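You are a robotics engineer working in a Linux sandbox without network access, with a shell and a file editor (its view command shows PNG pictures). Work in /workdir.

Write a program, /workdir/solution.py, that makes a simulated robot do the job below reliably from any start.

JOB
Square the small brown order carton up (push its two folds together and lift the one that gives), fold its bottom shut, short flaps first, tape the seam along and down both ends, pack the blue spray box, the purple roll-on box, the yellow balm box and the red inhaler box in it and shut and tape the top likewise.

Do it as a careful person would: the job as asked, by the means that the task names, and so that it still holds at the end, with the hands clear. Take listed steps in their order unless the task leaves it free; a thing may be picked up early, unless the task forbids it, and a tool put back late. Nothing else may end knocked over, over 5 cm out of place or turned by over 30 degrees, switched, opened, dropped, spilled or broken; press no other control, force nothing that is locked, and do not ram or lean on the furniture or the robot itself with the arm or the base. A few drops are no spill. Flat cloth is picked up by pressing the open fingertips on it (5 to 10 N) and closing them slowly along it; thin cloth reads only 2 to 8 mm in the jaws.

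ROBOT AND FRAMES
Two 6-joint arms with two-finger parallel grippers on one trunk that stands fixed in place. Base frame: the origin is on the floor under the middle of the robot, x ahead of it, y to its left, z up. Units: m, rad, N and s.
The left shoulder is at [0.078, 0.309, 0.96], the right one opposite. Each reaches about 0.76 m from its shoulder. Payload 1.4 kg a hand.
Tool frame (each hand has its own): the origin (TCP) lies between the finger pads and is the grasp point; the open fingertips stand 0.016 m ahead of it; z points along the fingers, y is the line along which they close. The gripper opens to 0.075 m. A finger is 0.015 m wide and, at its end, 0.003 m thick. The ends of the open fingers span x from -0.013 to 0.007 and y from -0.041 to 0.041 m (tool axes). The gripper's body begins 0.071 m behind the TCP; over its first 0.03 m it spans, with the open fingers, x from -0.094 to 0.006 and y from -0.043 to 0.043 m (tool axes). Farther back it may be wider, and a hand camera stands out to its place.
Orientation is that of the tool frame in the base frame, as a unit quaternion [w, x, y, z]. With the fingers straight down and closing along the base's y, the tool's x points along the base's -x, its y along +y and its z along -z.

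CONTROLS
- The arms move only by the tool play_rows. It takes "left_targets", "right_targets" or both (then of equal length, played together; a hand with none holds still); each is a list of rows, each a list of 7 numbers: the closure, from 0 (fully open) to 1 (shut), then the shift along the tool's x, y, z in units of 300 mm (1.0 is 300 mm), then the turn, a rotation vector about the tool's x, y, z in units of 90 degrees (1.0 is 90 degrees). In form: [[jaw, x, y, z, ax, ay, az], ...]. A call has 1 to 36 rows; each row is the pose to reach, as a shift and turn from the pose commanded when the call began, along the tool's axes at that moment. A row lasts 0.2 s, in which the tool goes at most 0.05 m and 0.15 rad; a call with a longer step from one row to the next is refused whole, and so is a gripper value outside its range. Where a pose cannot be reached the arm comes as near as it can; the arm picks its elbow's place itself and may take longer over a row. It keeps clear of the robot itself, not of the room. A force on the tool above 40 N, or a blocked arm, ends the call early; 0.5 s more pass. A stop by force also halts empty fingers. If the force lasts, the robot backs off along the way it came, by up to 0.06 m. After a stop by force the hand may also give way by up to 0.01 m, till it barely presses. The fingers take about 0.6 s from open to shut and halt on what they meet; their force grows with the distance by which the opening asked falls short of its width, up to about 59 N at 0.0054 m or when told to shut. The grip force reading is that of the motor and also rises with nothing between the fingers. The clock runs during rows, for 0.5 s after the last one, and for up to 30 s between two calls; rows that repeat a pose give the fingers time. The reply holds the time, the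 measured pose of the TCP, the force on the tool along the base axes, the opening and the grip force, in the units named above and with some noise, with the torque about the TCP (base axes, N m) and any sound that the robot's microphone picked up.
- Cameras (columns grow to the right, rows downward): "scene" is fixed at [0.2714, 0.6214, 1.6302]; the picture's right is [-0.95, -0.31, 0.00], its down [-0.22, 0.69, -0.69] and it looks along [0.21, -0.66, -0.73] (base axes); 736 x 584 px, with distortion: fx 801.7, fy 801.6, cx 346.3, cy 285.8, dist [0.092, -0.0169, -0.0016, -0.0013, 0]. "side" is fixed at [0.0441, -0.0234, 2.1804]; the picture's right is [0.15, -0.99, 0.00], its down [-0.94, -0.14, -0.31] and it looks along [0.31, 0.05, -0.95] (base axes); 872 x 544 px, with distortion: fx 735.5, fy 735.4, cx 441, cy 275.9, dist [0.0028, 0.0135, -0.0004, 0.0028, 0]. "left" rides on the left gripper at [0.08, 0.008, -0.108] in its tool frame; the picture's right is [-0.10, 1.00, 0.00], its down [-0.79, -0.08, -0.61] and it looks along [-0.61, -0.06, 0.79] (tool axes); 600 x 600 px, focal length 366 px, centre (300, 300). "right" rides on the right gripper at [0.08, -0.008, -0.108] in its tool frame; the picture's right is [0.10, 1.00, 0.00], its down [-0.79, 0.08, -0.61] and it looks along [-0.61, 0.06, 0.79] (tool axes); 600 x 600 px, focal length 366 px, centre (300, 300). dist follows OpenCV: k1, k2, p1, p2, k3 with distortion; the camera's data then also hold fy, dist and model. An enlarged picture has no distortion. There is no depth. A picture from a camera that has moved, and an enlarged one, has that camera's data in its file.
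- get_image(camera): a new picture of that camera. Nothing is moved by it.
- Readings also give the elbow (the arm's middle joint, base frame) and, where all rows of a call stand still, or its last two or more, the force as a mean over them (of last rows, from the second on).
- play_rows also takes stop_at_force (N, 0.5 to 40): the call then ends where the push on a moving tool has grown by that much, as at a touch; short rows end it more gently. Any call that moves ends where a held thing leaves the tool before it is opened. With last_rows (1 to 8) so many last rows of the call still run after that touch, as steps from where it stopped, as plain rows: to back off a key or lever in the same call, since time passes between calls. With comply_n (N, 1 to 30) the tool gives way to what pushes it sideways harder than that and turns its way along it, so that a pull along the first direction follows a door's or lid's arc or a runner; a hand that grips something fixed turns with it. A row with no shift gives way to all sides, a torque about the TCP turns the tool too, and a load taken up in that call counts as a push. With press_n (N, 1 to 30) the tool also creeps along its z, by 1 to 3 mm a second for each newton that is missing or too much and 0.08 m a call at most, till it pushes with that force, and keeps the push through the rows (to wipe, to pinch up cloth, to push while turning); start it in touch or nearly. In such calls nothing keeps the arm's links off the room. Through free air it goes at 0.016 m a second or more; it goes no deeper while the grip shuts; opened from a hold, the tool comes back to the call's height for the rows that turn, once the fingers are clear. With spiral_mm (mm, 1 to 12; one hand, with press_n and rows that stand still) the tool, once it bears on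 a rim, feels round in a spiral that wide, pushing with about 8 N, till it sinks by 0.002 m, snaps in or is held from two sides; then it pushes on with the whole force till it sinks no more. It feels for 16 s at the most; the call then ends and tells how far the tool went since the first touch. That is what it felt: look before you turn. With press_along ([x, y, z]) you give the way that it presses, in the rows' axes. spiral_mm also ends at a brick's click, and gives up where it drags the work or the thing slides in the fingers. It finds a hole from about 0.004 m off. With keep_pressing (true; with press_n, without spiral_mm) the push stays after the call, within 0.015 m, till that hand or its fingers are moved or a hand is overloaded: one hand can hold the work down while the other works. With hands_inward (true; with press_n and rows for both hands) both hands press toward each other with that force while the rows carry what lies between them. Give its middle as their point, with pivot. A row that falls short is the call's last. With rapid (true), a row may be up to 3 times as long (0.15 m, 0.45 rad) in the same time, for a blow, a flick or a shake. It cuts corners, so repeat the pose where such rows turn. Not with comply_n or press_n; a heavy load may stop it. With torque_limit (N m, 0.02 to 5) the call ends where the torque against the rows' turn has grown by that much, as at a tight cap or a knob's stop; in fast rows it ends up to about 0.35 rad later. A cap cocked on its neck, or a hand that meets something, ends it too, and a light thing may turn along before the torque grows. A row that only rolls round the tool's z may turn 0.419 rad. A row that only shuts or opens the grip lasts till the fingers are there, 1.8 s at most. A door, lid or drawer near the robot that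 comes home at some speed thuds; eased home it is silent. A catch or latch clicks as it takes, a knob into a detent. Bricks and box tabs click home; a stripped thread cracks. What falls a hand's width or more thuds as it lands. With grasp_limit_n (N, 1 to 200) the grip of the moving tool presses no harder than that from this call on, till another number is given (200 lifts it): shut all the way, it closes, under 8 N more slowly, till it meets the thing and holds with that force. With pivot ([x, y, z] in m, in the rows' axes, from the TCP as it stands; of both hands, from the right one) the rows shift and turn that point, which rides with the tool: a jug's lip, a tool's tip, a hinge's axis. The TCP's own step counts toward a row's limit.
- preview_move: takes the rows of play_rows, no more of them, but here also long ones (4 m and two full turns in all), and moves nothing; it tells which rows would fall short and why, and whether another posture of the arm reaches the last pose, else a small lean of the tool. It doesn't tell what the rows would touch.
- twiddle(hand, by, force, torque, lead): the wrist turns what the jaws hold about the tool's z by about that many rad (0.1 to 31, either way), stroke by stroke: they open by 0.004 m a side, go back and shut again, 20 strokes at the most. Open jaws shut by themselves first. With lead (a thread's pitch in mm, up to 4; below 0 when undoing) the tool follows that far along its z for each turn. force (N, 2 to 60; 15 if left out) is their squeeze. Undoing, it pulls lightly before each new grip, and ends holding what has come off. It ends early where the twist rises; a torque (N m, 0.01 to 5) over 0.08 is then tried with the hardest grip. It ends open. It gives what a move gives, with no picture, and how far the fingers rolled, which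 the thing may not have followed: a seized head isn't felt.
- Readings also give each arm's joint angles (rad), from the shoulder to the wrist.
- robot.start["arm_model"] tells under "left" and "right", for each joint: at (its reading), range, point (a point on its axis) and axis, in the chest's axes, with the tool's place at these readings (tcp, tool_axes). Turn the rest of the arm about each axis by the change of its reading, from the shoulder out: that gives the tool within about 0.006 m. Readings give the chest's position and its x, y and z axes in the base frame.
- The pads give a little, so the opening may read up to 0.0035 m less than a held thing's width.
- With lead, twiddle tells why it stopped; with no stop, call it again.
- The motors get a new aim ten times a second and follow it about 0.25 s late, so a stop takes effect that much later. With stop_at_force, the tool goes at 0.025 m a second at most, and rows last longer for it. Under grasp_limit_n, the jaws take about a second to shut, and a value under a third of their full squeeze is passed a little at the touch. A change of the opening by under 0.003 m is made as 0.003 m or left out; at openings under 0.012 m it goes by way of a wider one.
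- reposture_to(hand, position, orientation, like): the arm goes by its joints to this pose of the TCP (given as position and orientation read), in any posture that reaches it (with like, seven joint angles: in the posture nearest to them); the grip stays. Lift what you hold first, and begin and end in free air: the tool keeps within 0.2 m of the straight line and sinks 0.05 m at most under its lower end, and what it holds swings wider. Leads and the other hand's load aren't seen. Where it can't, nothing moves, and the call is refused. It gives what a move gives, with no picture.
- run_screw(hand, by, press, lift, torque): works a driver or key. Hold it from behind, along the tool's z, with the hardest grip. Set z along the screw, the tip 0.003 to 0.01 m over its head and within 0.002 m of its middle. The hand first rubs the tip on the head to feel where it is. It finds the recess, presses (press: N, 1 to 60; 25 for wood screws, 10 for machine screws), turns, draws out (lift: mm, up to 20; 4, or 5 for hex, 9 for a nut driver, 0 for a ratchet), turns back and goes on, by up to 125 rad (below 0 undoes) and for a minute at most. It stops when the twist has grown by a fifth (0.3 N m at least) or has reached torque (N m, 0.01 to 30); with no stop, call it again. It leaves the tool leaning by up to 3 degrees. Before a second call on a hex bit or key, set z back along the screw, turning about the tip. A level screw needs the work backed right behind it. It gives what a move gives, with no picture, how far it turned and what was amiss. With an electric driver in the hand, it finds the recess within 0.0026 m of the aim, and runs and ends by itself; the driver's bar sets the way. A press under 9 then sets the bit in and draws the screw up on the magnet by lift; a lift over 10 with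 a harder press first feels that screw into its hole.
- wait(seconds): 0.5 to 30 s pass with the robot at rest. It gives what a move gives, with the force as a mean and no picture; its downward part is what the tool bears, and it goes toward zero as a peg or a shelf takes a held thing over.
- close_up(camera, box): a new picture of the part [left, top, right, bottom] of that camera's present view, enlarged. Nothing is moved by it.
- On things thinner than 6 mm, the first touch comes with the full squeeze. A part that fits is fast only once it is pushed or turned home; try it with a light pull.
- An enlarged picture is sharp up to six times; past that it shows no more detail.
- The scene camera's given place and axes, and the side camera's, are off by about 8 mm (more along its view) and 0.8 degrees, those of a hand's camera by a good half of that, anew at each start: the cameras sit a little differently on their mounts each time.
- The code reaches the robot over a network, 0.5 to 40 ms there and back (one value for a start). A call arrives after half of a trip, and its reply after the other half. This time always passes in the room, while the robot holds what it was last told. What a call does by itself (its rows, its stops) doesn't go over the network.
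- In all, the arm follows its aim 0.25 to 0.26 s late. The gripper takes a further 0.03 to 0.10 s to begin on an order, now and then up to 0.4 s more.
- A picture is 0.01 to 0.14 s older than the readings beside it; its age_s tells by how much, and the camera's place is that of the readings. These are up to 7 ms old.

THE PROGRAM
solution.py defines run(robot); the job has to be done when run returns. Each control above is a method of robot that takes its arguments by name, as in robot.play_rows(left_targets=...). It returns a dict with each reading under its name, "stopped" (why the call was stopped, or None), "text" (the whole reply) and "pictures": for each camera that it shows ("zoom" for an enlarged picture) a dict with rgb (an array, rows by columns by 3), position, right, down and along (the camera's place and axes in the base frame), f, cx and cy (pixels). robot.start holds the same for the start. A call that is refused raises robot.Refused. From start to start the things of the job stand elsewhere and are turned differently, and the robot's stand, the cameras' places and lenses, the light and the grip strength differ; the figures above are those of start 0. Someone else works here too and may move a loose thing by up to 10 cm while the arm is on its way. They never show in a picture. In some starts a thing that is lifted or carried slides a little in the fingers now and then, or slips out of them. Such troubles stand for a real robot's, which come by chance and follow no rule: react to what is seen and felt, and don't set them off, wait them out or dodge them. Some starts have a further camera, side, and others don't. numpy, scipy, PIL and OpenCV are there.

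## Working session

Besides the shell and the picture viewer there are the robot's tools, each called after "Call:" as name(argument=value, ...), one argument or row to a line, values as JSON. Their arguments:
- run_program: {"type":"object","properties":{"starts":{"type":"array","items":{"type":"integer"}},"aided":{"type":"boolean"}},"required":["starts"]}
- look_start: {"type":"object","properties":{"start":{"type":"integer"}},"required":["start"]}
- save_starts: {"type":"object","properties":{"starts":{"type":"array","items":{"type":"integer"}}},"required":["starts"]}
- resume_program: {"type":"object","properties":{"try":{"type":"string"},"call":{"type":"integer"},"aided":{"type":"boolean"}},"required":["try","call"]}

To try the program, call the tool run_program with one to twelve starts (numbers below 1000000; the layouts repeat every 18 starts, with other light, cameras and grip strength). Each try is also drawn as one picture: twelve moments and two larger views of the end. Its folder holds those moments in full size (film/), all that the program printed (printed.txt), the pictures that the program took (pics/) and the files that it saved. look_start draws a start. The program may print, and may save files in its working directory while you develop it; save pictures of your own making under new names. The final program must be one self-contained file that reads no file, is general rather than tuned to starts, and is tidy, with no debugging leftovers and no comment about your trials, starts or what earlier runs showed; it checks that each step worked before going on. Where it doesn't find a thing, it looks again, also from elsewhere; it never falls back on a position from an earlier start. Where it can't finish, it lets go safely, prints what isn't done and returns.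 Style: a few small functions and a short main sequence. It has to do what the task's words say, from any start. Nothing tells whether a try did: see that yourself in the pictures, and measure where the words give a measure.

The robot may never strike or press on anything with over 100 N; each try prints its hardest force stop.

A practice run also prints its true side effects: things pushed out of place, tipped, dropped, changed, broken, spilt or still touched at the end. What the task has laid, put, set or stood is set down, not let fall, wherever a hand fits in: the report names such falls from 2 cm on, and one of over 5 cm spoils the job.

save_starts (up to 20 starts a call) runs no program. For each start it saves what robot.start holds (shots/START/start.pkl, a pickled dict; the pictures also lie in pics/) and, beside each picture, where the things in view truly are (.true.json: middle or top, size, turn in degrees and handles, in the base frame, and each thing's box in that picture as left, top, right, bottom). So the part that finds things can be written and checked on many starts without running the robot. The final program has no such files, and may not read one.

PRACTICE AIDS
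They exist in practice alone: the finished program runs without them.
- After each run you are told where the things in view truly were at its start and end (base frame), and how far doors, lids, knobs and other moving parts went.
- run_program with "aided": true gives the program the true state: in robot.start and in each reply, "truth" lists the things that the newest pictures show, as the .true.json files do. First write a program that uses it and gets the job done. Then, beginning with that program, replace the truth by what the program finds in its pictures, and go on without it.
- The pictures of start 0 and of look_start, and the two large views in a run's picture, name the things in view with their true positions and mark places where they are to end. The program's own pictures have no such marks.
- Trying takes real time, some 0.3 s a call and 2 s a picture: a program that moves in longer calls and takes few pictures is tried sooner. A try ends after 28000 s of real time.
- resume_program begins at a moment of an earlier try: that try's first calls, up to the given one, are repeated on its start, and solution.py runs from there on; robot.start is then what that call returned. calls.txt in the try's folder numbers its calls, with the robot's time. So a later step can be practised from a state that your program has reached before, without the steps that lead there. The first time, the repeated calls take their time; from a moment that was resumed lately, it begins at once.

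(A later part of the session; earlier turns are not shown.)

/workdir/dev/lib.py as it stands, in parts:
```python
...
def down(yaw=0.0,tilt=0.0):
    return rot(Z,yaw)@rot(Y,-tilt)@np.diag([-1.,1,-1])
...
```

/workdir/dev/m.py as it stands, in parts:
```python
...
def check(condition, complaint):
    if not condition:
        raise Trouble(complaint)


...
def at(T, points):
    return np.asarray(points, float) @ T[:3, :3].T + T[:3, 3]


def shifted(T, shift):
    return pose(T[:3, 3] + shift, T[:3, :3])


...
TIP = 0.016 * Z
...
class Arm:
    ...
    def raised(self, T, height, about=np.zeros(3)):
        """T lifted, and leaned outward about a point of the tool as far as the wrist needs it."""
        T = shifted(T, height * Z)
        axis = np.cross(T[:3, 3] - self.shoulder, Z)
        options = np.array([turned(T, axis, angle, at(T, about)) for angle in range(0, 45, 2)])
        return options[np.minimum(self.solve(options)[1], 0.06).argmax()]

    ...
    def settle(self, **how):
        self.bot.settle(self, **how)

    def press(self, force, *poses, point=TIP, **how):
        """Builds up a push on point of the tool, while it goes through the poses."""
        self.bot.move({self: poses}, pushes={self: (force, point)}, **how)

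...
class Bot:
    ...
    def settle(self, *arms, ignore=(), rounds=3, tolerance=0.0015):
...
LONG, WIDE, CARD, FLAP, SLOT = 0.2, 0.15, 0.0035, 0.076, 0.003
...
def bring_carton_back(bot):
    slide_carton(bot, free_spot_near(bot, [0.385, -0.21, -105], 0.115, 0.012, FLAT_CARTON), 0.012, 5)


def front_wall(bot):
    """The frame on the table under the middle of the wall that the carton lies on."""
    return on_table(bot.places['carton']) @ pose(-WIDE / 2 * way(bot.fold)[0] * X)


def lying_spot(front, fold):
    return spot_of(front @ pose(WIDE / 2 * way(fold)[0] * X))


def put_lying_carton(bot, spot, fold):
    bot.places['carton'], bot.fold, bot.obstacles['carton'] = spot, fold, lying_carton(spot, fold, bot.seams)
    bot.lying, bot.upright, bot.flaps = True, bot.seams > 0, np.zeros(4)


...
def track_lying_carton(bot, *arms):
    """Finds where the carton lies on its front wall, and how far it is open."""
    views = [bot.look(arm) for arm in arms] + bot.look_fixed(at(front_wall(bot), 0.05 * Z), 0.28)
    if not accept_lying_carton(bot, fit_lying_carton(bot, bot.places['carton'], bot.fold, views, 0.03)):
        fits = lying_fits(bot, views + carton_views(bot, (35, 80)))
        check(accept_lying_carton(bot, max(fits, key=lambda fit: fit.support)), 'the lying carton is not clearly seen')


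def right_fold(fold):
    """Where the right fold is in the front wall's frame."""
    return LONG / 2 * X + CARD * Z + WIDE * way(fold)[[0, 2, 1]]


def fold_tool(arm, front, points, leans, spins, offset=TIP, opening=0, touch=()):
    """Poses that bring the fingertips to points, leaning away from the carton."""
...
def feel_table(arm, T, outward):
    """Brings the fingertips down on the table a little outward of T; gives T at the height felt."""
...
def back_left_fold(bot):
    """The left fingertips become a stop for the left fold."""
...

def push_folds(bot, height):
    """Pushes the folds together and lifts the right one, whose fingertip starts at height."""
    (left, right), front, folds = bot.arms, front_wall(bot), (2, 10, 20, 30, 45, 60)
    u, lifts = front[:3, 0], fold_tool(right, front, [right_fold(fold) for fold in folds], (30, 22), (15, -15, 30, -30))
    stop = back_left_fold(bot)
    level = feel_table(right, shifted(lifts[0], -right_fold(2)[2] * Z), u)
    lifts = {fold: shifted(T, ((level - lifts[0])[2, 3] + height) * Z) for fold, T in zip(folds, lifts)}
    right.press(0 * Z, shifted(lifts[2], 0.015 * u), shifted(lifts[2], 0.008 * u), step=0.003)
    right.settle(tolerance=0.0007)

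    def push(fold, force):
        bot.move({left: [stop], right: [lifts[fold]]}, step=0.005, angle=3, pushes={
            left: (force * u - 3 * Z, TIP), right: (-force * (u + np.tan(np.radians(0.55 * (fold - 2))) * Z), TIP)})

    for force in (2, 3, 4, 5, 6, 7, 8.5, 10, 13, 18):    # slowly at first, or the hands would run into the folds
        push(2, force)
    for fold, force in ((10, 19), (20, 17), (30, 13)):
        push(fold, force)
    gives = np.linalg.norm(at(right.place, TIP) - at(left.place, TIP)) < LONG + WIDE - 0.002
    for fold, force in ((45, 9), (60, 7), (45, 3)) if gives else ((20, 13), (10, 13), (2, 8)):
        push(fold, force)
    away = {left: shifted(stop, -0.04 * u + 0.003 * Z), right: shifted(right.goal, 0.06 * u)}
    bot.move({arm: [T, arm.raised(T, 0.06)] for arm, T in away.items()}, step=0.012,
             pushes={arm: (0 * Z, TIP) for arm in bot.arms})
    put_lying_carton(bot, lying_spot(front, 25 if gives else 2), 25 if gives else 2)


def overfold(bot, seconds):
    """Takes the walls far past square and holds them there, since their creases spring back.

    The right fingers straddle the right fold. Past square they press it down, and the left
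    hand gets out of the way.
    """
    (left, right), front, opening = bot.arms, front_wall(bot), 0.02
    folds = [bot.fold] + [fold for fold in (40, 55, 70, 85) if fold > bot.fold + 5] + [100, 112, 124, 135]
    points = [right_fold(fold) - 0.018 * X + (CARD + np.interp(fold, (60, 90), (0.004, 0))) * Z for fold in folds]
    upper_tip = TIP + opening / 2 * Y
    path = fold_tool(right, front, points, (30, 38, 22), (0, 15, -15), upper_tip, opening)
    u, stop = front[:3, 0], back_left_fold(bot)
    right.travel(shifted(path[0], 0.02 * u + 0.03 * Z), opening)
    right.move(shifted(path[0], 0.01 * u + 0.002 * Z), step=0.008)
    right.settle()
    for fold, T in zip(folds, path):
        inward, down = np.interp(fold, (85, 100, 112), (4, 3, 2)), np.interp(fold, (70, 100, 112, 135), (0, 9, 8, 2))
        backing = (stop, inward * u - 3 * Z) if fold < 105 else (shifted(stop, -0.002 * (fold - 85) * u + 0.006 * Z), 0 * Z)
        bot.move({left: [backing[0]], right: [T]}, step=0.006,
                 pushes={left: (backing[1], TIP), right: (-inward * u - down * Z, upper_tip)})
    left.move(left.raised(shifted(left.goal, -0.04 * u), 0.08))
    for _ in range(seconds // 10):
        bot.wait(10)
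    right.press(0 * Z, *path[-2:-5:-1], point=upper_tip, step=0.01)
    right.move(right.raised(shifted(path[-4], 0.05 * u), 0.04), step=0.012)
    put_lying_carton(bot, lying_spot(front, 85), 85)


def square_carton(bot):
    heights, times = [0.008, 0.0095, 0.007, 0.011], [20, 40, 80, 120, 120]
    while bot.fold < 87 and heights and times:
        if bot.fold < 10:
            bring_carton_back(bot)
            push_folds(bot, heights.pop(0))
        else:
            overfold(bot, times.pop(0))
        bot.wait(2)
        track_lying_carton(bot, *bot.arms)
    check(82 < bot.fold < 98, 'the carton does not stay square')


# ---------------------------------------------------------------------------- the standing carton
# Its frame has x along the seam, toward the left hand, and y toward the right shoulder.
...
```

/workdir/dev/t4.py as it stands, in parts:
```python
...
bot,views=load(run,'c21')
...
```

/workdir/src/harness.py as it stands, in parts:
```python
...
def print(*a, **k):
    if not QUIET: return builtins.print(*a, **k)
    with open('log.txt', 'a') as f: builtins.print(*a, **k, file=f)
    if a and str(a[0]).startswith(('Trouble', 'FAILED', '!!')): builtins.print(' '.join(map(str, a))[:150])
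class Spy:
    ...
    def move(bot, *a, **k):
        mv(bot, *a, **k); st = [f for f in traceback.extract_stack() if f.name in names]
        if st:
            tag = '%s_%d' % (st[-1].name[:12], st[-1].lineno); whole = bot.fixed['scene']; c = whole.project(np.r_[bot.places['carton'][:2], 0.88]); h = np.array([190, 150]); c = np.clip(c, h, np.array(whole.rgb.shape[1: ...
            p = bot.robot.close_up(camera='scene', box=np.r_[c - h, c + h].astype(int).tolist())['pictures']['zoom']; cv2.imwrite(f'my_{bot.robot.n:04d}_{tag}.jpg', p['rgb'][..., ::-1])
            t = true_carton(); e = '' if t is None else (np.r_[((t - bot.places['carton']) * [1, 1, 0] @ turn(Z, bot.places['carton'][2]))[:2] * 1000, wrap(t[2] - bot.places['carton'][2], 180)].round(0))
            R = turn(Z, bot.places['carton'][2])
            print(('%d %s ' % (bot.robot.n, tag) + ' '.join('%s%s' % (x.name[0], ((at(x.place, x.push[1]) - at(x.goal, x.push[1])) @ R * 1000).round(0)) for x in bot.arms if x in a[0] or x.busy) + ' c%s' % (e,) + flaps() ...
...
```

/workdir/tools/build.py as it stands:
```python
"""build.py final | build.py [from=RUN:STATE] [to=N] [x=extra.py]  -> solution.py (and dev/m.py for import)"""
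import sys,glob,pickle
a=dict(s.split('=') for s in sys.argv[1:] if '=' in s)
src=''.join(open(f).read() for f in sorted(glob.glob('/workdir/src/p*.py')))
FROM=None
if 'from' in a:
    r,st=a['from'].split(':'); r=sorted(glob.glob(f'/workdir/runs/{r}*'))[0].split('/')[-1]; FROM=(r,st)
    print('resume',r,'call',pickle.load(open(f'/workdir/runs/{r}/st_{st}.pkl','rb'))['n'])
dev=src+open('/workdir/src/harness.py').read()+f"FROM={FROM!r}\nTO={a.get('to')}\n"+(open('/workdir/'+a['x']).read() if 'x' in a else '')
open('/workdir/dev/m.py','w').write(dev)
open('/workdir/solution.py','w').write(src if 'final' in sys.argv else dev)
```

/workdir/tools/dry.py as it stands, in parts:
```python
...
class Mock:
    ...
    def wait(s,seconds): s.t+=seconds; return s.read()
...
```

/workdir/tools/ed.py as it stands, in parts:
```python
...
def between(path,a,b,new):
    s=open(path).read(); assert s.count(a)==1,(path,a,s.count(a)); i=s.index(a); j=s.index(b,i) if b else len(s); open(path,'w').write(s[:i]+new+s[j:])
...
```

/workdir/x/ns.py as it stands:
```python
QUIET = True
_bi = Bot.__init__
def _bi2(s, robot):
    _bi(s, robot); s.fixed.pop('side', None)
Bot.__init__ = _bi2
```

Call:
resume_program(
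  try="133_start17",
  call=284,
  aided=true,
)

```text
start 17: the program ran to its end; ended at 986 s after 313 calls; force stops 0; side effects: none; picture: runs/155_start17/film.png
truly, at the start (base frame, m): small brown order carton middle [0.46, -0.165, 0.742], turned -90.0 degrees; blue spray box middle [0.423, 0.226, 0.757], turned 174.0 degrees; small brown order carton inside top [0.413, -0.165, 0.818], turned -90.0 degrees; purple roll-on box middle [0.534, 0.061, 0.757], turned -93.0 degrees; yellow balm box middle [0.425, 0.079, 0.781], turned 0.0 degrees; red inhaler box middle [0.404, -0.004, 0.757], turned -1.0 degrees; small brown order carton left bottom flap middle [0.373, -0.14, 0.748], turned to 0.0 degrees (shut 90.0, open 0.0); small brown order carton front bottom flap middle [0.369, -0.165, 0.742], turned to 0.0 degrees (shut 90.0, open 0.0); small brown order carton back bottom flap middle [0.369, -0.315, 0.751], turned to 0.0 degrees (shut 90.0, open 0.0); small brown order carton left wall middle [0.46, -0.14, 0.748], turned to 2.0 degrees (shut 90.0, open 0.0); small brown order carton right bottom flap middle [0.373, -0.34, 0.744], turned to -0.0 degrees (shut 90.0, open 0.0); small brown order carton back wall middle [0.46, -0.315, 0.751], turned to 178.0 degrees (shut 90.0, open 0.0); small brown order carton right wall middle [0.46, -0.34, 0.744], turned to 2.0 degrees (shut 90.0, open 0.0); small brown order carton left top flap middle [0.547, -0.14, 0.748], turned to 0.0 degrees (shut 90.0, open 0.0); small brown order carton front top flap middle [0.551, -0.165, 0.742], turned to 0.0 degrees (shut 90.0, open 0.0); small brown order carton back top flap middle [0.551, -0.315, 0.751], turned to 0.0 degrees (shut 90.0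, open 0.0)
truly, at the end (base frame, m): small brown order carton middle [0.411, -0.129, 0.742], turned -104.0 degrees; blue spray box middle [0.664, -0.447, 0.781], turned 0.0 degrees; small brown order carton inside top [0.365, -0.118, 0.818], turned -104.0 degrees; purple roll-on box middle [0.637, -0.235, 0.781], turned 180.0 degrees; yellow balm box middle [0.641, -0.377, 0.781], turned 0.0 degrees; red inhaler box middle [0.639, -0.307, 0.781], turned 179.0 degrees; small brown order carton left wall middle [0.418, -0.099, 0.773], turned to 21.9 degrees (shut 90.0, open 0.0); small brown order carton left top flap middle [0.503, -0.12, 0.773], turned to 0.3 degrees (shut 90.0, open 0.0); small brown order carton left bottom flap middle [0.333, -0.078, 0.773], turned to 0.3 degrees (shut 90.0, open 0.0); small brown order carton back wall middle [0.377, -0.264, 0.802], turned to 158.1 degrees (shut 90.0, open 0.0); small brown order carton right wall middle [0.37, -0.294, 0.77], turned to 21.9 degrees (shut 90.0, open 0.0); small brown order carton front top flap middle [0.499, -0.151, 0.742], turned to 0.2 degrees (shut 90.0, open 0.0); small brown order carton front bottom flap middle [0.322, -0.107, 0.742], turned to 0.5 degrees (shut 90.0, open 0.0); small brown order carton back bottom flap middle [0.289, -0.242, 0.801], turned to 0.4 degrees (shut 90.0, open 0.0); small brown order carton right bottom flap middle [0.285, -0.273, 0.77], turned to -0.1 degrees (shut 90.0, open 0.0); small brown order carton back top flap middle [0.466, -0.286, 0.801], turned to 0.4 degrees (shut 90.0, open 0.0)
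truly, parts that move: small brown order carton left bottom flap turns from 90 (shut) to 0 (open) degrees: 0 at the start, 0 to 0.4 on the way, 0.3 at the end; small brown order carton front bottom flap turns from 90 (shut) to 0 (open) degrees: 0 at the start, 0 to 0.5 on the way, 0.5 at the end; small brown order carton back bottom flap turns from 90 (shut) to 0 (open) degrees: 0 at the start, 0 to 0.6 on the way, 0.4 at the end; small brown order carton left wall turns from 90 (shut) to 0 (open) degrees: 2 at the start, 2 to 65.4 on the way, 21.9 at the end; small brown order carton right bottom flap turns from 90 (shut) to 0 (open) degrees: -0 at the start, -0.1 to -0 on the way, -0.1 at the end; small brown order carton back wall turns from 90 (shut) to 0 (open) degrees: 178 at the start, 114.6 to 178 on the way, 158.1 at the end; small brown order carton right wall turns from 90 (shut) to 0 (open) degrees: 2 at the start, 2 to 65.4 on the way, 21.9 at the end; small brown order carton left top flap turns from 90 (shut) to 0 (open) degrees: 0 at the start, 0 to 0.4 on the way, 0.3 at the end
h8.0 s:-12,1/-8,8 p:-11,1/1,7 2:-9,2/5,9 4:-8,2/6,10 6:-6,1/7,10 tool [-0.84 -0.22  0.5 ] [-0.48 -0.13 -0.87]
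  330 lying: fold 2.3 (true 2.0) err [0. 1. 0.] at [   0.398   -0.205 -102.791]
h6.5 s:-14,0/-8,7 p:-13,0/-0,7 2:-8,1/5,9 4:-7,1/6,10 6:-6,1/6,10 tool [-0.84 -0.22  0.5 ] [-0.48 -0.13 -0.87]
  357 lying: fold 2.4 (true 2.0) err [ 0.  1. -0.] at [   0.398   -0.201 -102.321]
h0.5 s:-14,0/-6,2 p:-13,0/-1,1 2:-7,1/3,2 4:-5,2/5,2 6:-4,1/5,2 10:-3,2/6,2 18:-0,2/8,3 f10:1,3/8,19 f20:1,3/9,42 f30:-1,2/14,67 tool [-0.84 -0.22  0.5 ] [-0.48 -0.13 -0.87]
  406 lying: fold 2.2 (true None) err [ 0.  1. -0.] at [   0.403   -0.186 -104.091]
h2.0 s:-14,0/-5,3 p:-13,1/2,1 2:-9,1/5,2 4:-7,1/7,3 6:-6,2/7,3 10:-3,1/7,3 18:-0,3/8,4 f10:2,3/7,22 f20:1,3/10,47 f30:-0,2/13,70 tool [-0.84 -0.22  0.5 ] [-0.48 -0.13 -0.87]
  473 lying: fold 2.1 (true 2.0) err [-0. -0.  0.] at [   0.4     -0.191 -106.609]
h4.0 s:-13,1/-6,4 p:-12,1/2,3 2:-9,1/6,4 4:-8,1/7,4 6:-6,1/7,5 10:-3,1/6,5 18:-1,2/8,6 f10:1,2/7,25 f20:1,2/9,50 f30:-1,2/13,72 tool [-0.84 -0.22  0.5 ] [-0.48 -0.13 -0.87]
  540 lying: fold 2.1 (true 2.0) err [0. 1. 0.] at [   0.392   -0.194 -106.542]
h6.0 s:-14,-0/-6,7 p:-14,-0/1,6 2:-9,0/5,8 4:-8,0/6,9 6:-6,1/7,9 10:-3,1/6,10 18:-1,2/8,10 f10:3,2/7,31 f20:2,2/14,58 f30:1,1/23,80 tool [-0.84 -0.22  0.5 ] [-0.48 -0.13 -0.87]
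  597 lying: fold 21.9 (true 21.9) err [-1.  0.  0.] at [   0.394   -0.196 -103.869]
```

```bash
cd /workdir && python3 - <<'EOF'
import sys; sys.path.insert(0,'tools'); from ed import *
between(p6, 'def push_folds(bot, height):', 'def overfold', '''def push_folds(bot, height):
    """Pushes the folds together and lifts the right one; false if the fingertips, at height, pass over that."""
    (left, right), front, folds = bot.arms, front_wall(bot), (2, 10, 20, 30, 45, 60)
    u, lifts = front[:3, 0], fold_tool(right, front, [right_fold(fold) for fold in folds], (30, 22), (15, -15, 30, -30))
    stop = back_left_fold(bot)
    level = feel_table(right, shifted(lifts[0], -right_fold(2)[2] * Z), u)
    lifts = {fold: shifted(T, ((level - lifts[0])[2, 3] + height) * Z) for fold, T in zip(folds, lifts)}
    right.press(0 * Z, shifted(lifts[2], 0.015 * u), shifted(lifts[2], 0.008 * u), step=0.003)
    right.settle(tolerance=0.0007)
    right.move(shifted(lifts[2], -0.005 * u), step=0.002)

    def span():
        return np.linalg.norm(at(right.place, TIP) - at(left.place, TIP))

    def push(*stages):
        for fold, force in stages:
            bot.move({left: [stop], right: [lifts[fold]]}, step=0.005, angle=3, pushes={
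                left: (force * u - 3 * Z, TIP), right: (-force * (u + np.tan(np.radians(0.55 * (fold - 2))) * Z), TIP)})

    forces = [2, 3, 4, 5, 6, 7, 8.5, 10, 13, 18]    # slowly at first, or the hands would run into the folds
    while forces and span() > LONG + WIDE - 0.022:
        push((2, forces.pop(0)))
    flat, fold = span(), 2
    if not forces:
        push((10, 19), (20, 17), (30, 13))
        fold = 25 if span() < flat - 0.001 else 2
        push(*((45, 9), (60, 7), (45, 3)) if fold > 2 else ((20, 13), (10, 13), (2, 8)))
    away = {left: shifted(stop, -0.04 * u + 0.003 * Z), right: shifted(right.goal, 0.06 * u)}
    bot.move({arm: [T, arm.raised(T, 0.06)] for arm, T in away.items()}, step=0.012,
             pushes={arm: (0 * Z, TIP) for arm in bot.arms})
    put_lying_carton(bot, lying_spot(front, fold), fold)
    return not forces


''')
between(p6, 'def square_carton(bot):', "    check(82 < bot.fold", '''def square_carton(bot):
    """A fold that does not give was pushed too low down."""
    height, times = 0.007, [20, 40, 80, 120, 120]
    for _ in range(9):
        if bot.fold >= 87 or not times:
            break
        if bot.fold < 10:
            bring_carton_back(bot)
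            height += 0.0015 if push_folds(bot, height) else -0.002
        else:
            overfold(bot, times.pop(0))
        bot.wait(2)
        track_lying_carton(bot, *bot.arms)
''')
EOF
cat >> src/harness.py <<'EOF'
_pf0 = push_folds
def push_folds(bot, height):
    r = _pf0(bot, height); print('  %d pushed at %.1f caught %s believed fold %d' % (bot.robot.n, height * 1000, r, bot.fold)); return r
EOF
tail -22 src/p6*.py; python3 tools/build.py && python3 tools/dry.py 0 2>&1 | tail -3; python3 tools/build.py x=x/ns.py
```

```text
    for _ in range(seconds // 10):
        bot.wait(10)
    right.press(0 * Z, *path[-2:-5:-1], point=upper_tip, step=0.01)
    right.move(right.raised(shifted(path[-4], 0.05 * u), 0.04), step=0.012)
    put_lying_carton(bot, lying_spot(front, 85), 85)


def square_carton(bot):
    """A fold that does not give was pushed too low down."""
    height, times = 0.007, [20, 40, 80, 120, 120]
    for _ in range(9):
        if bot.fold >= 87 or not times:
            break
        if bot.fold < 10:
            bring_carton_back(bot)
            height += 0.0015 if push_folds(bot, height) else -0.002
        else:
            overfold(bot, times.pop(0))
        bot.wait(2)
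        track_lying_carton(bot, *bot.arms)
    check(82 < bot.fold < 98, 'the carton does not stay square')


t=1721 calls=656 leafletL/pick_box:1554=-1
```

Call:
run_program(
  starts=[18,20,23,25,29,33],
  aided=true,
)

```text
start 18: the program ran to its end; ended at 1364 s after 811 calls; force stops 0; side effects: none; picture: runs/156_start18/film.png
truly, at the start (base frame, m): small brown order carton middle [0.51, -0.21, 0.742], turned -100.0 degrees; blue spray box middle [0.511, 0.221, 0.781], turned 3.0 degrees; small brown order carton inside top [0.464, -0.201, 0.818], turned -100.0 degrees; purple roll-on box middle [0.575, 0.15, 0.781], turned -5.0 degrees; yellow balm box middle [0.497, 0.081, 0.781], turned 6.0 degrees; red inhaler box middle [0.504, -0.012, 0.757], turned 0.0 degrees; small brown order carton left bottom flap middle [0.428, -0.169, 0.748], turned to 0.0 degrees (shut 90.0, open 0.0); small brown order carton front bottom flap middle [0.42, -0.194, 0.742], turned to 0.0 degrees (shut 90.0, open 0.0); small brown order carton back bottom flap middle [0.393, -0.341, 0.751], turned to 0.0 degrees (shut 90.0, open 0.0); small brown order carton left wall middle [0.514, -0.185, 0.748], turned to 2.0 degrees (shut 90.0, open 0.0); small brown order carton back wall middle [0.483, -0.357, 0.751], turned to 178.0 degrees (shut 90.0, open 0.0); small brown order carton left top flap middle [0.601, -0.201, 0.748], turned to 0.0 degrees (shut 90.0, open 0.0); small brown order carton front top flap middle [0.6, -0.226, 0.742], turned to 0.0 degrees (shut 90.0, open 0.0); small brown order carton back top flap middle [0.573, -0.374, 0.751], turned to 0.0 degrees (shut 90.0, open 0.0)
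truly, at the end (base frame, m): small brown order carton middle [0.542, -0.041, 0.795], turned -49.0 degrees; blue spray box middle [0.535, -0.147, 0.788], turned 42.0 degrees; small brown order carton inside top [0.484, -0.091, 0.748], turned -49.0 degrees; purple roll-on box middle [0.463, -0.073, 0.788], turned 40.0 degrees; yellow balm box middle [0.73, -0.443, 0.781], turned 1.0 degrees; red inhaler box middle [0.437, -0.036, 0.788], turned 40.0 degrees; red tape gun middle [0.485, -0.459, 0.769], turned 42.0 degrees
truly, parts that move: small brown order carton left bottom flap turns from 90 (shut) to 0 (open) degrees: 0 at the start, 0 to 89.8 on the way, 89.7 at the end; small brown order carton front bottom flap turns from 90 (shut) to 0 (open) degrees: 0 at the start, 0 to 90.1 on the way, 90 at the end; small brown order carton back bottom flap turns from 90 (shut) to 0 (open) degrees: 0 at the start, 0 to 90 on the way, 90 at the end; small brown order carton left wall turns from 90 (shut) to 0 (open) degrees: 2 at the start, 2 to 89.6 on the way, 89.6 at the end; small brown order carton back wall turns from 90 (shut) to 0 (open) degrees: 178 at the start, 90.4 to 178 on the way, 90.4 at the end; small brown order carton left top flap turns from 90 (shut) to 0 (open) degrees: 0 at the start, 0 to 0 on the way, 0 at the end; small brown order carton front top flap turns from 90 (shut) to 0 (open) degrees: 0 at the start, -0.9 to 0.1 on the way, -0.9 at the end; small brown order carton back top flap turns from 90 (shut) to 0 (open) degrees: 0 at the start, 0 to 0.1 on the way, 0.1 at the end
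!! call 773 pack_boxes:2590 bring_box_near:2519
Trouble: there is no way to bring the yellow box near
!! call 792 pack_boxes:2590 bring_box_near:2519
Trouble: there is no way to bring the yellow box near
!! call 811 pack_boxes:2590 bring_box_near:2519
Trouble: there is no way to bring the yellow box near
FAILED at call 811 run:2749 Trouble('gave up')

start 20: the program ran to its end; ended at 2093 s after 1241 calls; force stops 0; side effects: order pack is still touched; picture: runs/156_start20/film.png
truly, at the start (base frame, m): small brown order carton middle [0.425, -0.182, 0.742], turned -71.0 degrees; blue spray box middle [0.386, 0.194, 0.757], turned 170.0 degrees; small brown order carton inside top [0.38, -0.197, 0.818], turned -71.0 degrees; purple roll-on box middle [0.464, -0.002, 0.757], turned -177.0 degrees; yellow balm box middle [0.469, 0.087, 0.757], turned -176.0 degrees; red inhaler box middle [0.302, 0.03, 0.757], turned 37.0 degrees; small brown order carton left bottom flap middle [0.334, -0.186, 0.748], turned to 0.0 degrees (shut 90.0, open 0.0); small brown order carton front bottom flap middle [0.338, -0.211, 0.742], turned to 0.0 degrees (shut 90.0, open 0.0); small brown order carton left wall middle [0.416, -0.158, 0.748], turned to 2.0 degrees (shut 90.0, open 0.0); small brown order carton back bottom flap middle [0.387, -0.353, 0.751], turned to 0.0 degrees (shut 90.0, open 0.0); small brown order carton left top flap middle [0.499, -0.13, 0.748], turned to 0.0 degrees (shut 90.0, open 0.0); small brown order carton back wall middle [0.473, -0.324, 0.751], turned to 178.0 degrees (shut 90.0, open 0.0); small brown order carton front top flap middle [0.511, -0.152, 0.742], turned to 0.0 degrees (shut 90.0, open 0.0); small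 brown order carton right bottom flap middle [0.398, -0.376, 0.744], turned to -0.0 degrees (shut 90.0, open 0.0); small brown order carton right wall middle [0.481, -0.348, 0.744], turned to 2.0 degrees (shut 90.0, open 0.0); small brown order carton back top flap middle [0.559, -0.294, 0.751], turned to 0.0 degrees (shut 90.0, open 0.0)
truly, at the end (base frame, m): small brown order carton middle [0.448, -0.078, 0.795], turned -49.0 degrees; blue spray box middle [0.437, -0.184, 0.788], turned 40.0 degrees; small brown order carton inside top [0.39, -0.128, 0.748], turned -49.0 degrees; purple roll-on box middle [0.297, -0.349, 0.809], turned 167.0 degrees; yellow balm box middle [0.34, -0.072, 0.788], turned -140.0 degrees; red inhaler box middle [0.365, -0.104, 0.788], turned 40.0 degrees; small brown order carton back wall middle [0.331, -0.178, 0.795], turned to 89.6 degrees (shut 90.0, open 0.0); small brown order carton back top flap middle [0.331, -0.178, 0.886], turned to -0.0 degrees (shut 90.0, open 0.0); red tape gun middle [0.376, -0.539, 0.769], turned 37.0 degrees; small brown order carton right wall middle [0.456, -0.204, 0.795], turned to 90.4 degrees (shut 90.0, open 0.0); small brown order carton right top flap middle [0.456, -0.204, 0.882], turned to 0.0 degrees (shut 90.0, open 0.0); small brown order carton back bottom flap middle [0.36, -0.153, 0.742], turned to 89.9 degrees (shut 90.0, open 0.0); small brown order carton left bottom flap middle [0.347, -0.08, 0.746], turned to 89.7 degrees (shut 90.0, open 0.0); small brown order carton front bottom flap middle [0.419, -0.103, 0.742], turned to 89.9 degrees (shut 90.0, open 0.0); small brown order carton left wall middle [0.322, -0.051, 0.795], turned to 90.4 degrees (shut 90.0, open 0.0);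 small brown order carton left top flap middle [0.322, -0.051, 0.882], turned to -0.0 degrees (shut 90.0, open 0.0)
truly, parts that move: small brown order carton left bottom flap turns from 90 (shut) to 0 (open) degrees: 0 at the start, 0 to 112.4 on the way, 89.7 at the end; small brown order carton front bottom flap turns from 90 (shut) to 0 (open) degrees: 0 at the start, -0.1 to 90.3 on the way, 89.9 at the end; small brown order carton left wall turns from 90 (shut) to 0 (open) degrees: 2 at the start, 2 to 135 on the way, 90.4 at the end; small brown order carton back bottom flap turns from 90 (shut) to 0 (open) degrees: 0 at the start, -1.9 to 90.3 on the way, 89.9 at the end; small brown order carton left top flap turns from 90 (shut) to 0 (open) degrees: 0 at the start, 0 to 0 on the way, -0 at the end; small brown order carton back wall turns from 90 (shut) to 0 (open) degrees: 178 at the start, 45 to 178 on the way, 89.6 at the end; small brown order carton front top flap turns from 90 (shut) to 0 (open) degrees: 0 at the start, -3.1 to 1.8 on the way, -0.8 at the end; small brown order carton right bottom flap turns from 90 (shut) to 0 (open) degrees: -0 at the start, -0 to 100.9 on the way, 89.7 at the end
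!! call 564 shut_and_tape:2428 fold_flaps:2199 press_near_flap:2184 settle:401 settle:540 send:496 take:506
Trouble: a move ended early: stopped in row 4 (left hand): the arm was blocked (hand on something outside); the commanded pose is now the measured one
!! call 699 shut_and_tape:2431 tape_far_half:2387 roll:2330 send:496 take:506
Trouble: a move ended early: out of reach
!! call 910 turn_over:2468 stand_up:2010 carry_by_flap:1978 travel:428 send:496 take:506
Trouble: a move ended early: out of reach
!! call 1006 pack_boxes:2592 lower_box:2554 check_grip:2534
Trouble: the yellow box has turned in the fingers
!! call 1196 pack_boxes:2590 bring_box_near:2520 carry_box:1603 set_box_down:1592 send:496 take:506
Trouble: a move ended early: out of reach
!! call 1241 pack_boxes:2590 bring_box_near:2520 carry_box:1603 set_box_down:1592 send:496 take:506
Trouble: a move ended early: out of reach
FAILED at call 1241 run:2749 Trouble('gave up')

start 23: the program ran to its end; ended at 1964 s after 1162 calls; force stops 0; side effects: none; picture: runs/156_start23/film.png
truly, at the start (base frame, m): small brown order carton middle [0.41, -0.115, 0.742], turned -90.0 degrees; blue spray box middle [0.401, 0.316, 0.757], turned -85.0 degrees; small brown order carton inside top [0.363, -0.115, 0.818], turned -90.0 degrees; purple roll-on box middle [0.379, 0.197, 0.781], turned 0.0 degrees; yellow balm box middle [0.437, 0.1, 0.757], turned 107.0 degrees; red inhaler box middle [0.293, 0.035, 0.757], turned 3.0 degrees; small brown order carton left bottom flap middle [0.323, -0.09, 0.748], turned to 0.0 degrees (shut 90.0, open 0.0); small brown order carton front bottom flap middle [0.319, -0.115, 0.742], turned to 0.0 degrees (shut 90.0, open 0.0); small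 brown order carton left wall middle [0.41, -0.09, 0.748], turned to 2.0 degrees (shut 90.0, open 0.0); small brown order carton back bottom flap middle [0.319, -0.265, 0.751], turned to 0.0 degrees (shut 90.0, open 0.0); small brown order carton back wall middle [0.41, -0.265, 0.751], turned to 178.0 degrees (shut 90.0, open 0.0); small brown order carton right bottom flap middle [0.323, -0.29, 0.744], turned to -0.0 degrees (shut 90.0, open 0.0); small brown order carton left top flap middle [0.497, -0.09, 0.748], turned to 0.0 degrees (shut 90.0, open 0.0); small brown order carton right wall middle [0.41, -0.29, 0.744], turned to 2.0 degrees (shut 90.0, open 0.0); small brown order carton front top flap middle [0.501, -0.115, 0.742], turned to 0.0 degrees (shut 90.0, open 0.0); small brown order carton back top flap middle [0.501, -0.265, 0.751], turned to 0.0 degrees (shut 90.0, open 0.0)
truly, at the end (base frame, m): small brown order carton middle [0.485, -0.108, 0.795], turned -52.0 degrees; blue spray box middle [0.447, -0.183, 0.788], turned -142.0 degrees; purple roll-on box middle [0.406, -0.132, 0.788], turned 38.0 degrees; yellow balm box middle [0.473, -0.215, 0.788], turned -141.0 degrees; red inhaler box middle [0.381, -0.098, 0.788], turned 38.0 degrees; red tape gun middle [0.45, -0.522, 0.769], turned 11.0 degrees
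truly, parts that move: small brown order carton left bottom flap turns from 90 (shut) to 0 (open) degrees: 0 at the start, 0 to 89.7 on the way, 89.7 at the end; small brown order carton front bottom flap turns from 90 (shut) to 0 (open) degrees: 0 at the start, 0 to 90 on the way, 90 at the end; small brown order carton left wall turns from 90 (shut) to 0 (open) degrees: 2 at the start, 2 to 87.7 on the way, 87.6 at the end; small brown order carton back bottom flap turns from 90 (shut) to 0 (open) degrees: 0 at the start, 0 to 90 on the way, 90 at the end; small brown order carton back wall turns from 90 (shut) to 0 (open) degrees: 178 at the start, 92.3 to 178 on the way, 92.4 at the end; small brown order carton right bottom flap turns from 90 (shut) to 0 (open) degrees: -0 at the start, -0 to 89.7 on the way, 89.7 at the end; small brown order carton left top flap turns from 90 (shut) to 0 (open) degrees: 0 at the start, -0.2 to 100.2 on the way, 90 at the end; small brown order carton right wall turns from 90 (shut) to 0 (open) degrees: 2 at the start, 2 to 87.7 on the way, 87.6 at the end
!! call 988 shut_and_tape:2428 fold_flaps:2199 press_near_flap:2186
Trouble: the long flaps are not both held down

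start 25: the program ran to its end; ended at 2178 s after 1285 calls; force stops 0; side effects: none; picture: runs/156_start25/film.png
truly, at the start (base frame, m): small brown order carton middle [0.409, -0.214, 0.742], turned -117.0 degrees; blue spray box middle [0.337, 0.266, 0.757], turned -126.0 degrees; small brown order carton inside top [0.367, -0.192, 0.818], turned -117.0 degrees; purple roll-on box middle [0.43, 0.162, 0.757], turned -11.0 degrees; yellow balm box middle [0.491, 0.012, 0.757], turned -78.0 degrees; red inhaler box middle [0.409, 0.048, 0.781], turned -91.0 degrees; small brown order carton left bottom flap middle [0.343, -0.152, 0.748], turned to 0.0 degrees (shut 90.0, open 0.0); small brown order carton front bottom flap middle [0.328, -0.172, 0.742], turned to 0.0 degrees (shut 90.0, open 0.0); small brown order carton left wall middle [0.42, -0.192, 0.748], turned to 2.0 degrees (shut 90.0, open 0.0); small brown order carton back bottom flap middle [0.259, -0.305, 0.751], turned to 0.0 degrees (shut 90.0, open 0.0); small brown order carton back wall middle [0.34, -0.347, 0.751], turned to 178.0 degrees (shut 90.0, open 0.0); small brown order carton left top flap middle [0.498, -0.232, 0.748], turned to 0.0 degrees (shut 90.0, open 0.0); small brown order carton front top flap middle [0.49, -0.256, 0.742], turned to 0.0 degrees (shut 90.0, open 0.0); small brown order carton back top flap middle [0.421, -0.389, 0.751], turned to 0.0 degrees (shut 90.0, open 0.0); carton leaflet middle [0.644, 0.065, 0.873], turned -90.0 degrees
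truly, at the end (base frame, m): small brown order carton middle [0.478, -0.109, 0.795], turned -51.0 degrees; blue spray box middle [0.466, -0.216, 0.788], turned -141.0 degrees; purple roll-on box middle [0.374, -0.098, 0.788], turned -142.0 degrees; yellow balm box middle [0.398, -0.133, 0.788], turned -142.0 degrees; red inhaler box middle [0.439, -0.187, 0.788], turned -142.0 degrees; red tape gun middle [0.449, -0.571, 0.769], turned 10.0 degrees
truly, parts that move: small brown order carton left bottom flap turns from 90 (shut) to 0 (open) degrees: 0 at the start, 0 to 89.7 on the way, 89.7 at the end; small brown order carton front bottom flap turns from 90 (shut) to 0 (open) degrees: 0 at the start, 0 to 90 on the way, 90 at the end; small brown order carton left wall turns from 90 (shut) to 0 (open) degrees: 2 at the start, 2 to 90.3 on the way, 90.2 at the end; small brown order carton back bottom flap turns from 90 (shut) to 0 (open) degrees: 0 at the start, 0 to 90 on the way, 90 at the end; small brown order carton back wall turns from 90 (shut) to 0 (open) degrees: 178 at the start, 89.7 to 178 on the way, 89.8 at the end; small brown order carton left top flap turns from 90 (shut) to 0 (open) degrees: 0 at the start, 0 to 100.3 on the way, 90 at the end; small brown order carton front top flap turns from 90 (shut) to 0 (open) degrees: 0 at the start, 0 to 90.3 on the way, 90.3 at the end; small brown order carton back top flap turns from 90 (shut) to 0 (open) degrees: 0 at the start, -16.7 to 90.3 on the way, 90.1 at the end
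!! call 923 pack_boxes:2590 bring_box_near:2520 carry_box:1603 set_box_down:1594 send:496 take:506
Trouble: a move ended early: out of reach
!! call 1116 shut_and_tape:2428 fold_flaps:2199 press_near_flap:2186
Trouble: the long flaps are not both held down

start 29: the program ran to its end; ended at 1808 s after 1082 calls; force stops 0; side effects: none; picture: runs/156_start29/film.png
truly, at the start (base frame, m): small brown order carton middle [0.378, -0.242, 0.742], turned -85.0 degrees; blue spray box middle [0.4, 0.143, 0.757], turned -76.0 degrees; small brown order carton inside top [0.332, -0.246, 0.818], turned -85.0 degrees; purple roll-on box middle [0.525, 0.06, 0.757], turned 71.0 degrees; yellow balm box middle [0.32, -0.016, 0.757], turned -87.0 degrees; red inhaler box middle [0.419, -0.032, 0.757], turned 83.0 degrees; small brown order carton left wall middle [0.376, -0.217, 0.748], turned to 2.0 degrees (shut 90.0, open 0.0); small brown order carton left bottom flap middle [0.289, -0.224, 0.748], turned to 0.0 degrees (shut 90.0, open 0.0); small brown order carton front bottom flap middle [0.287, -0.25, 0.742], turned to 0.0 degrees (shut 90.0, open 0.0); small brown order carton left top flap middle [0.464, -0.21, 0.748], turned to 0.0 degrees (shut 90.0, open 0.0); small brown order carton front top flap middle [0.469, -0.235, 0.742], turned to 0.0 degrees (shut 90.0, open 0.0); small brown order carton back wall middle [0.391, -0.392, 0.751], turned to 178.0 degrees (shut 90.0, open 0.0); small brown order carton back bottom flap middle [0.3, -0.399, 0.751], turned to 0.0 degrees (shut 90.0, open 0.0); brown gift tray middle [0.55, 0.4, 0.755], turned -90.0 degrees; small brown order carton back top flap middle [0.482, -0.384, 0.751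], turned to 0.0 degrees (shut 90.0, open 0.0); carton leaflet middle [0.694, 0.015, 0.873], turned -90.0 degrees
truly, at the end (base frame, m): small brown order carton middle [0.477, -0.119, 0.795], turned -48.0 degrees; blue spray box middle [0.475, -0.227, 0.788], turned -138.0 degrees; small brown order carton inside top [0.42, -0.17, 0.748], turned -48.0 degrees; purple roll-on box middle [0.372, -0.115, 0.788], turned 40.0 degrees; yellow balm box middle [0.397, -0.144, 0.788], turned -139.0 degrees; red inhaler box middle [0.446, -0.199, 0.788], turned 42.0 degrees; red tape gun middle [0.498, -0.621, 0.769], turned 10.0 degrees
truly, parts that move: small brown order carton left wall turns from 90 (shut) to 0 (open) degrees: 2 at the start, 2 to 135 on the way, 89.9 at the end; small brown order carton left bottom flap turns from 90 (shut) to 0 (open) degrees: 0 at the start, 0 to 108.5 on the way, 89.7 at the end; small brown order carton front bottom flap turns from 90 (shut) to 0 (open) degrees: 0 at the start, -0.7 to 90.3 on the way, 90 at the end; small brown order carton left top flap turns from 90 (shut) to 0 (open) degrees: 0 at the start, 0 to 100.3 on the way, 90 at the end; small brown order carton front top flap turns from 90 (shut) to 0 (open) degrees: 0 at the start, -2 to 90.3 on the way, 90.3 at the end; small brown order carton back wall turns from 90 (shut) to 0 (open) degrees: 178 at the start, 45 to 178 on the way, 90.1 at the end; small brown order carton back bottom flap turns from 90 (shut) to 0 (open) degrees: 0 at the start, -1.9 to 90.3 on the way, 90 at the end; small brown order carton back top flap turns from 90 (shut) to 0 (open) degrees: 0 at the start, -17 to 90.3 on the way, 90.1 at the end

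start 33: the program ran to its end; ended at 2060 s after 1238 calls; force stops 1, the hardest at 40 N; side effects: none; picture: runs/156_start33/film.png
truly, at the start (base frame, m): small brown order carton middle [0.499, -0.149, 0.742], turned -83.0 degrees; blue spray box middle [0.504, 0.266, 0.781], turned 4.0 degrees; small brown order carton inside top [0.452, -0.155, 0.818], turned -83.0 degrees; purple roll-on box middle [0.468, 0.199, 0.781], turned -11.0 degrees; yellow balm box middle [0.475, 0.129, 0.781], turned 0.0 degrees; red inhaler box middle [0.444, 0.056, 0.757], turned 171.0 degrees; small brown order carton left bottom flap middle [0.409, -0.135, 0.748], turned to 0.0 degrees (shut 90.0, open 0.0); small brown order carton front bottom flap middle [0.408, -0.161, 0.742], turned to 0.0 degrees (shut 90.0, open 0.0); small brown order carton left wall middle [0.496, -0.125, 0.748], turned to 2.0 degrees (shut 90.0, open 0.0); small brown order carton back bottom flap middle [0.427, -0.31, 0.751], turned to 0.0 degrees (shut 90.0, open 0.0); small brown order carton back wall middle [0.517, -0.298, 0.751], turned to 178.0 degrees (shut 90.0, open 0.0); small brown order carton left top flap middle [0.582, -0.114, 0.748], turned to 0.0 degrees (shut 90.0, open 0.0); small brown order carton front top flap middle [0.589, -0.138, 0.742], turned to 0.0 degrees (shut 90.0, open 0.0); small brown order carton back top flap middle [0.608, -0.287, 0.751], turned to 0.0 degrees (shut 90.0, open 0.0); brown gift tray middle [0.6, 0.5, 0.755], turned -90.0 degrees
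truly, at the end (base frame, m): small brown order carton middle [0.494, -0.105, 0.795], turned -48.0 degrees; blue spray box middle [0.413, -0.131, 0.788], turned 42.0 degrees; small brown order carton inside top [0.437, -0.157, 0.748], turned -48.0 degrees; purple roll-on box middle [0.389, -0.1, 0.788], turned 42.0 degrees; yellow balm box middle [0.492, -0.216, 0.788], turned 43.0 degrees; red inhaler box middle [0.464, -0.182, 0.788], turned -137.0 degrees
truly, parts that move: small brown order carton left bottom flap turns from 90 (shut) to 0 (open) degrees: 0 at the start, 0 to 103.7 on the way, 89.7 at the end; small brown order carton front bottom flap turns from 90 (shut) to 0 (open) degrees: 0 at the start, -0.1 to 90.3 on the way, 90 at the end; small brown order carton left wall turns from 90 (shut) to 0 (open) degrees: 2 at the start, 2 to 135 on the way, 88.3 at the end; small brown order carton back bottom flap turns from 90 (shut) to 0 (open) degrees: 0 at the start, -2 to 90.3 on the way, 90 at the end; small brown order carton back wall turns from 90 (shut) to 0 (open) degrees: 178 at the start, 45 to 178 on the way, 91.7 at the end; small brown order carton left top flap turns from 90 (shut) to 0 (open) degrees: 0 at the start, -0.5 to 100.3 on the way, 90 at the end; small brown order carton front top flap turns from 90 (shut) to 0 (open) degrees: 0 at the start, -2 to 90.3 on the way, 90.3 at the end; small brown order carton back top flap turns from 90 (shut) to 0 (open) degrees: 0 at the start, -15.2 to 90.3 on the way, 90.1 at the end
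!! call 312 square_carton:1849 push_folds:2891 push_folds:1800 push:1795 send:496 take:506
Trouble: a move ended early: stopped in row 6 (left hand): the force on the tool passed its limit at 40 N (the readings are from after the stop); the 
!! call 753 pack_boxes:2592 lower_box:2554 check_grip:2534
Trouble: the purple box has turned in the fingers
!! call 971 pack_boxes:2592 lower_box:2554 check_grip:2534
Trouble: the red box has turned in the fingers
```

```bash
cd /workdir && grep -h " grip \|pushed at" runs/156_*/log.txt | cut -c1-110 | awk '/pushed/{print; next} {print}' | awk 'BEGIN{n=0} {print}' | sed 's/ grip//' | cut -c1-95 | awk '{ if ($0 ~ /pushed/ || $0 ~ /[ \[]-?([6-9]|[1-9][0-9])[ \]].*\] \[.*\] \[\(/ ) print }' | head -50; grep -h NOTE runs/156_start2[05]/log.txt | cut -c1-220
```

```text
  324 pushed at 7.0 caught True believed fold 25
 704 blue [6 0 0] [1 -1 0] [(0.94, 103), (0.93, 102), (0.93, 102)]
  385 pushed at 7.0 caught False believed fold 2
  440 pushed at 5.0 caught True believed fold 25
 1006 yellow [6 0 -5] [0 20 -0] [(0.5, 28), (0.62, 44), (0.5, 27)]
  380 pushed at 7.0 caught True believed fold 25
  317 pushed at 7.0 caught False believed fold 2
  356 pushed at 5.0 caught True believed fold 25
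  410 pushed at 6.5 caught False believed fold 2
  449 pushed at 4.5 caught True believed fold 25
  364 pushed at 7.0 caught False believed fold 2
  398 pushed at 5.0 caught True believed fold 25
  383 pushed at 7.0 caught False believed fold 2
  438 pushed at 5.0 caught True believed fold 25
   NOTE 562 ['stopped in row 4 (left hand): the arm was blocked (hand on something outside); the commanded pose is now the measured one']
   NOTE 697 ['right hand out of reach, approached as far as the arm can: row 7 (row 7: the arm would meet the other arm; short by 0.004 m and 0.0 rad)', 'the left forearm leant on something, up to 8 N']
   NOTE 701 ['the left forearm leant on something, up to 18 N', 'heard: snap']
   NOTE 702 ['the left forearm leant on something, up to 18 N']
   NOTE 703 ['the left forearm leant on something, up to 18 N']
   NOTE 704 ['the left forearm leant on something, up to 18 N']
   NOTE 705 ['the left forearm leant on something, up to 18 N']
   NOTE 856 ['heard: snap']
   NOTE 908 ["left hand out of reach, approached as far as the arm can: row 6 (row 6: the arm would meet the robot's body; short by 0.009 m and 0.017 rad)"]
   NOTE 1194 ["right hand out of reach, approached as far as the arm can: row 6 (row 6: the arm would meet the robot's body; short by 0.009 m and 0.0 rad)"]
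   NOTE 1239 ["right hand out of reach, approached as far as the arm can: row 6 (row 6: the arm would meet the robot's body; short by 0.01 m and 0.0 rad)"]
   NOTE 670 ['heard: snap']
   NOTE 917 ["right hand out of reach, approached as far as the arm can: row 1 (row 1: the arm would meet the robot's body; short by 0.007 m and 0.017 rad)"]
   NOTE 919 ["right hand out of reach, approached as far as the arm can: row 1 (row 1: the arm would meet the robot's body; short by 0.01 m and 0.035 rad)"]
   NOTE 921 ["right hand out of reach, approached as far as the arm can: row 2 (row 2: the arm would meet the robot's body; short by 0.005 m and 0.0 rad)"]
   NOTE 985 ["right hand out of reach, approached as far as the arm can: row 1 (row 1: the arm would meet the robot's body; short by 0.005 m and 0.017 rad)"]
   NOTE 1240 ['heard: snap']
```

```bash
cd /workdir && awk '/^== 8/{f=1} f' runs/156_start18/log.txt | cut -c1-130 | head -30; grep "fixed\|table" runs/156_start20/log.txt runs/156_start25/log.txt | cut -c1-200;  awk '/^== 8/{f=1} f' runs/156_start20/log.txt | grep "carry_box\|Trouble\|grip" | cut -c1-130
```

```text
== 8 turn it over: call 610 t=1065 real 52 cpu 7
  631 carry_box right red [ 0.523 -0.299 -0.52 ]  21s
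  646 carton [  0.479  -0.096 130.874] fold 90 [-1.  1. -0.  1.] err [-6. -4. -0.]  90 bbf90 fbf90 lbf90 lw90 rw90 q 0.57 [125, 82
 648 grip red [3 0 2] [0 -3 0] [(0.98, 107), (0.96, 103), (0.98, 107)]
 655 grip red [0 0 1] [0 0 0] [(0.97, 97), (0.97, 97), (0.98, 98)]
 658 grip red [-1 0 0] [0 0 1] [(0.79, 44), (0.58, 33), (0.78, 43)]
== state c666 call 666 t=1152
  687 carry_box right blue [ 0.522 -0.3   -0.172]  18s
  702 carton [  0.478  -0.095 131.055] fold 90 [-1. -0.  0. -0.] err [-7. -3.  0.]  90 bbf90 fbf90 lw90 rbf90 rw90 q 0.72 [134, 10
 704 grip blue [6 0 0] [1 -1 0] [(0.94, 103), (0.93, 102), (0.93, 102)]
 708 grip blue [-1 0 1] [0 0 0] [(0.81, 83), (0.79, 85), (0.81, 81)]
== state c719 call 719 t=1227
  738 carry_box right purple [ 0.523 -0.3   -0.367]  16s
  753 carton [  0.479  -0.096 130.925] fold 90 [-1.  0. -0. -0.] err [-6. -4. -0.]  90 bbf90 lbf90 lw90 rbf90 rw90 q 0.69 [179, 90
 755 grip purple [2 -1 2] [0 -1 0] [(0.98, 101), (0.98, 101), (0.98, 100)]
 762 grip purple [0 0 -1] [0 0 -0] [(0.97, 92), (0.96, 92), (0.97, 92)]
 765 grip purple [0 0 0] [0 0 0] [(0.78, 45), (0.37, 31), (0.38, 28)]
== state c773 call 773 t=1302
!! call 773 pack_boxes:2590 bring_box_near:2519
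Trouble: there is no way to bring the yellow box near
  790 found carton [  0.477  -0.095 130.996]  fold 90 [-2.  1.  1. -1.] T [0.542, -0.041, 0.795] yaw -49.0 tilt 90 
  791 gun at [ 0.477 -0.462 42.501] err [-8. -3.  1.] (0.43, 191, 0.7, 0.8, 0.2) (0.61, 60, 0.8, 1.2, 0.3) (0.65, 63, 0.8, 1.3, 0.
!! call 792 pack_boxes:2590 bring_box_near:2519
Trouble: there is no way to bring the yellow box near
  809 found carton [  0.477  -0.096 130.91 ]  fold 90 [-0. -0.  1. -0.] T [0.542, -0.041, 0.795] yaw -49.0 tilt 90 
  810 gun at [ 0.476 -0.463 42.699] err [-9. -4.  1.] (0.43, 197, 0.8, 0.9, 0.2) (0.72, 72, 0.8, 1.3, 0.3) (0.68, 66, 0.8, 1.3, 0.
!! call 811 pack_boxes:2590 bring_box_near:2519
Trouble: there is no way to bring the yellow box near
FAILED at call 811 run:2749 Trouble('gave up')
== state fail call 811 t=1358
runs/156_start20/log.txt:  fixed ['scene'] offs [-0.   0.   0.2 -4.2 -0.4  4.9] [-0.1  0.2  0.5 -2.6  0.4  0.7]
runs/156_start20/log.txt:  table [ 0.238 -0.212  0.   ]
runs/156_start20/log.txt:  fixed ['scene'] offs [-0.   0.3 -0.1 -4.1 -0.5  5.1] [-0.   0.2  0.5 -2.6  0.4  0.7]
runs/156_start25/log.txt:  fixed ['scene'] offs [-0.3  0.9  0.  -2.4 -2.2 -0.9] [-0.1  0.7  0.1 -0.9  1.4 -1.5]
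runs/156_start25/log.txt:  table [ 0.228 -0.215  0.   ]
runs/156_start25/log.txt:  fixed ['scene'] offs [-0.3  1.  -0.  -2.4 -2.2 -0.9] [-0.   0.7  0.1 -0.9  1.4 -1.5]
  981 carry_box right yellow [  0.315  -0.354 -12.512]  21s
 998 grip yellow [4 -1 2] [0 -2 0] [(0.84, 87), (0.84, 87), (0.84, 88)]
 1003 grip yellow [2 0 -1] [0 3 0] [(0.66, 66), (0.71, 70), (0.7, 69)]
 1006 grip yellow [6 0 -5] [0 20 -0] [(0.5, 28), (0.62, 44), (0.5, 27)]
!! call 1006 pack_boxes:2592 lower_box:2554 check_grip:2534
Trouble: the yellow box has turned in the fingers
 1055 grip yellow [2 -1 2] [0 -3 -0] [(0.85, 90), (0.84, 89), (0.85, 89)]
 1062 grip yellow [0 0 -1] [0 1 -0] [(0.74, 70), (0.67, 65), (0.71, 68)]
  1095 carry_box right blue [  0.311  -0.353 -12.186]  15s
 1112 grip blue [0 -1 2] [0 -6 -0] [(0.81, 81), (0.79, 80), (0.81, 80)]
 1116 grip blue [1 0 -1] [0 2 -2] [(0.66, 50), (0.7, 54), (0.65, 51)]
  1147 carry_box right red [  0.314  -0.354 168.089]  15s
 1164 grip red [0 1 1] [0 1 -0] [(0.84, 83), (0.85, 84), (0.83, 81)]
 1169 grip red [0 0 -1] [0 0 -0] [(0.67, 62), (0.67, 62), (0.69, 63)]
!! call 1196 pack_boxes:2590 bring_box_near:2520 carry_box:1603 set_box_down:1592 send:496 take:506
Trouble: a move ended early: out of reach
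!! call 1241 pack_boxes:2590 bring_box_near:2520 carry_box:1603 set_box_down:1592 send:496 take:506
Trouble: a move ended early: out of reach
FAILED at call 1241 run:2749 Trouble('gave up')
```

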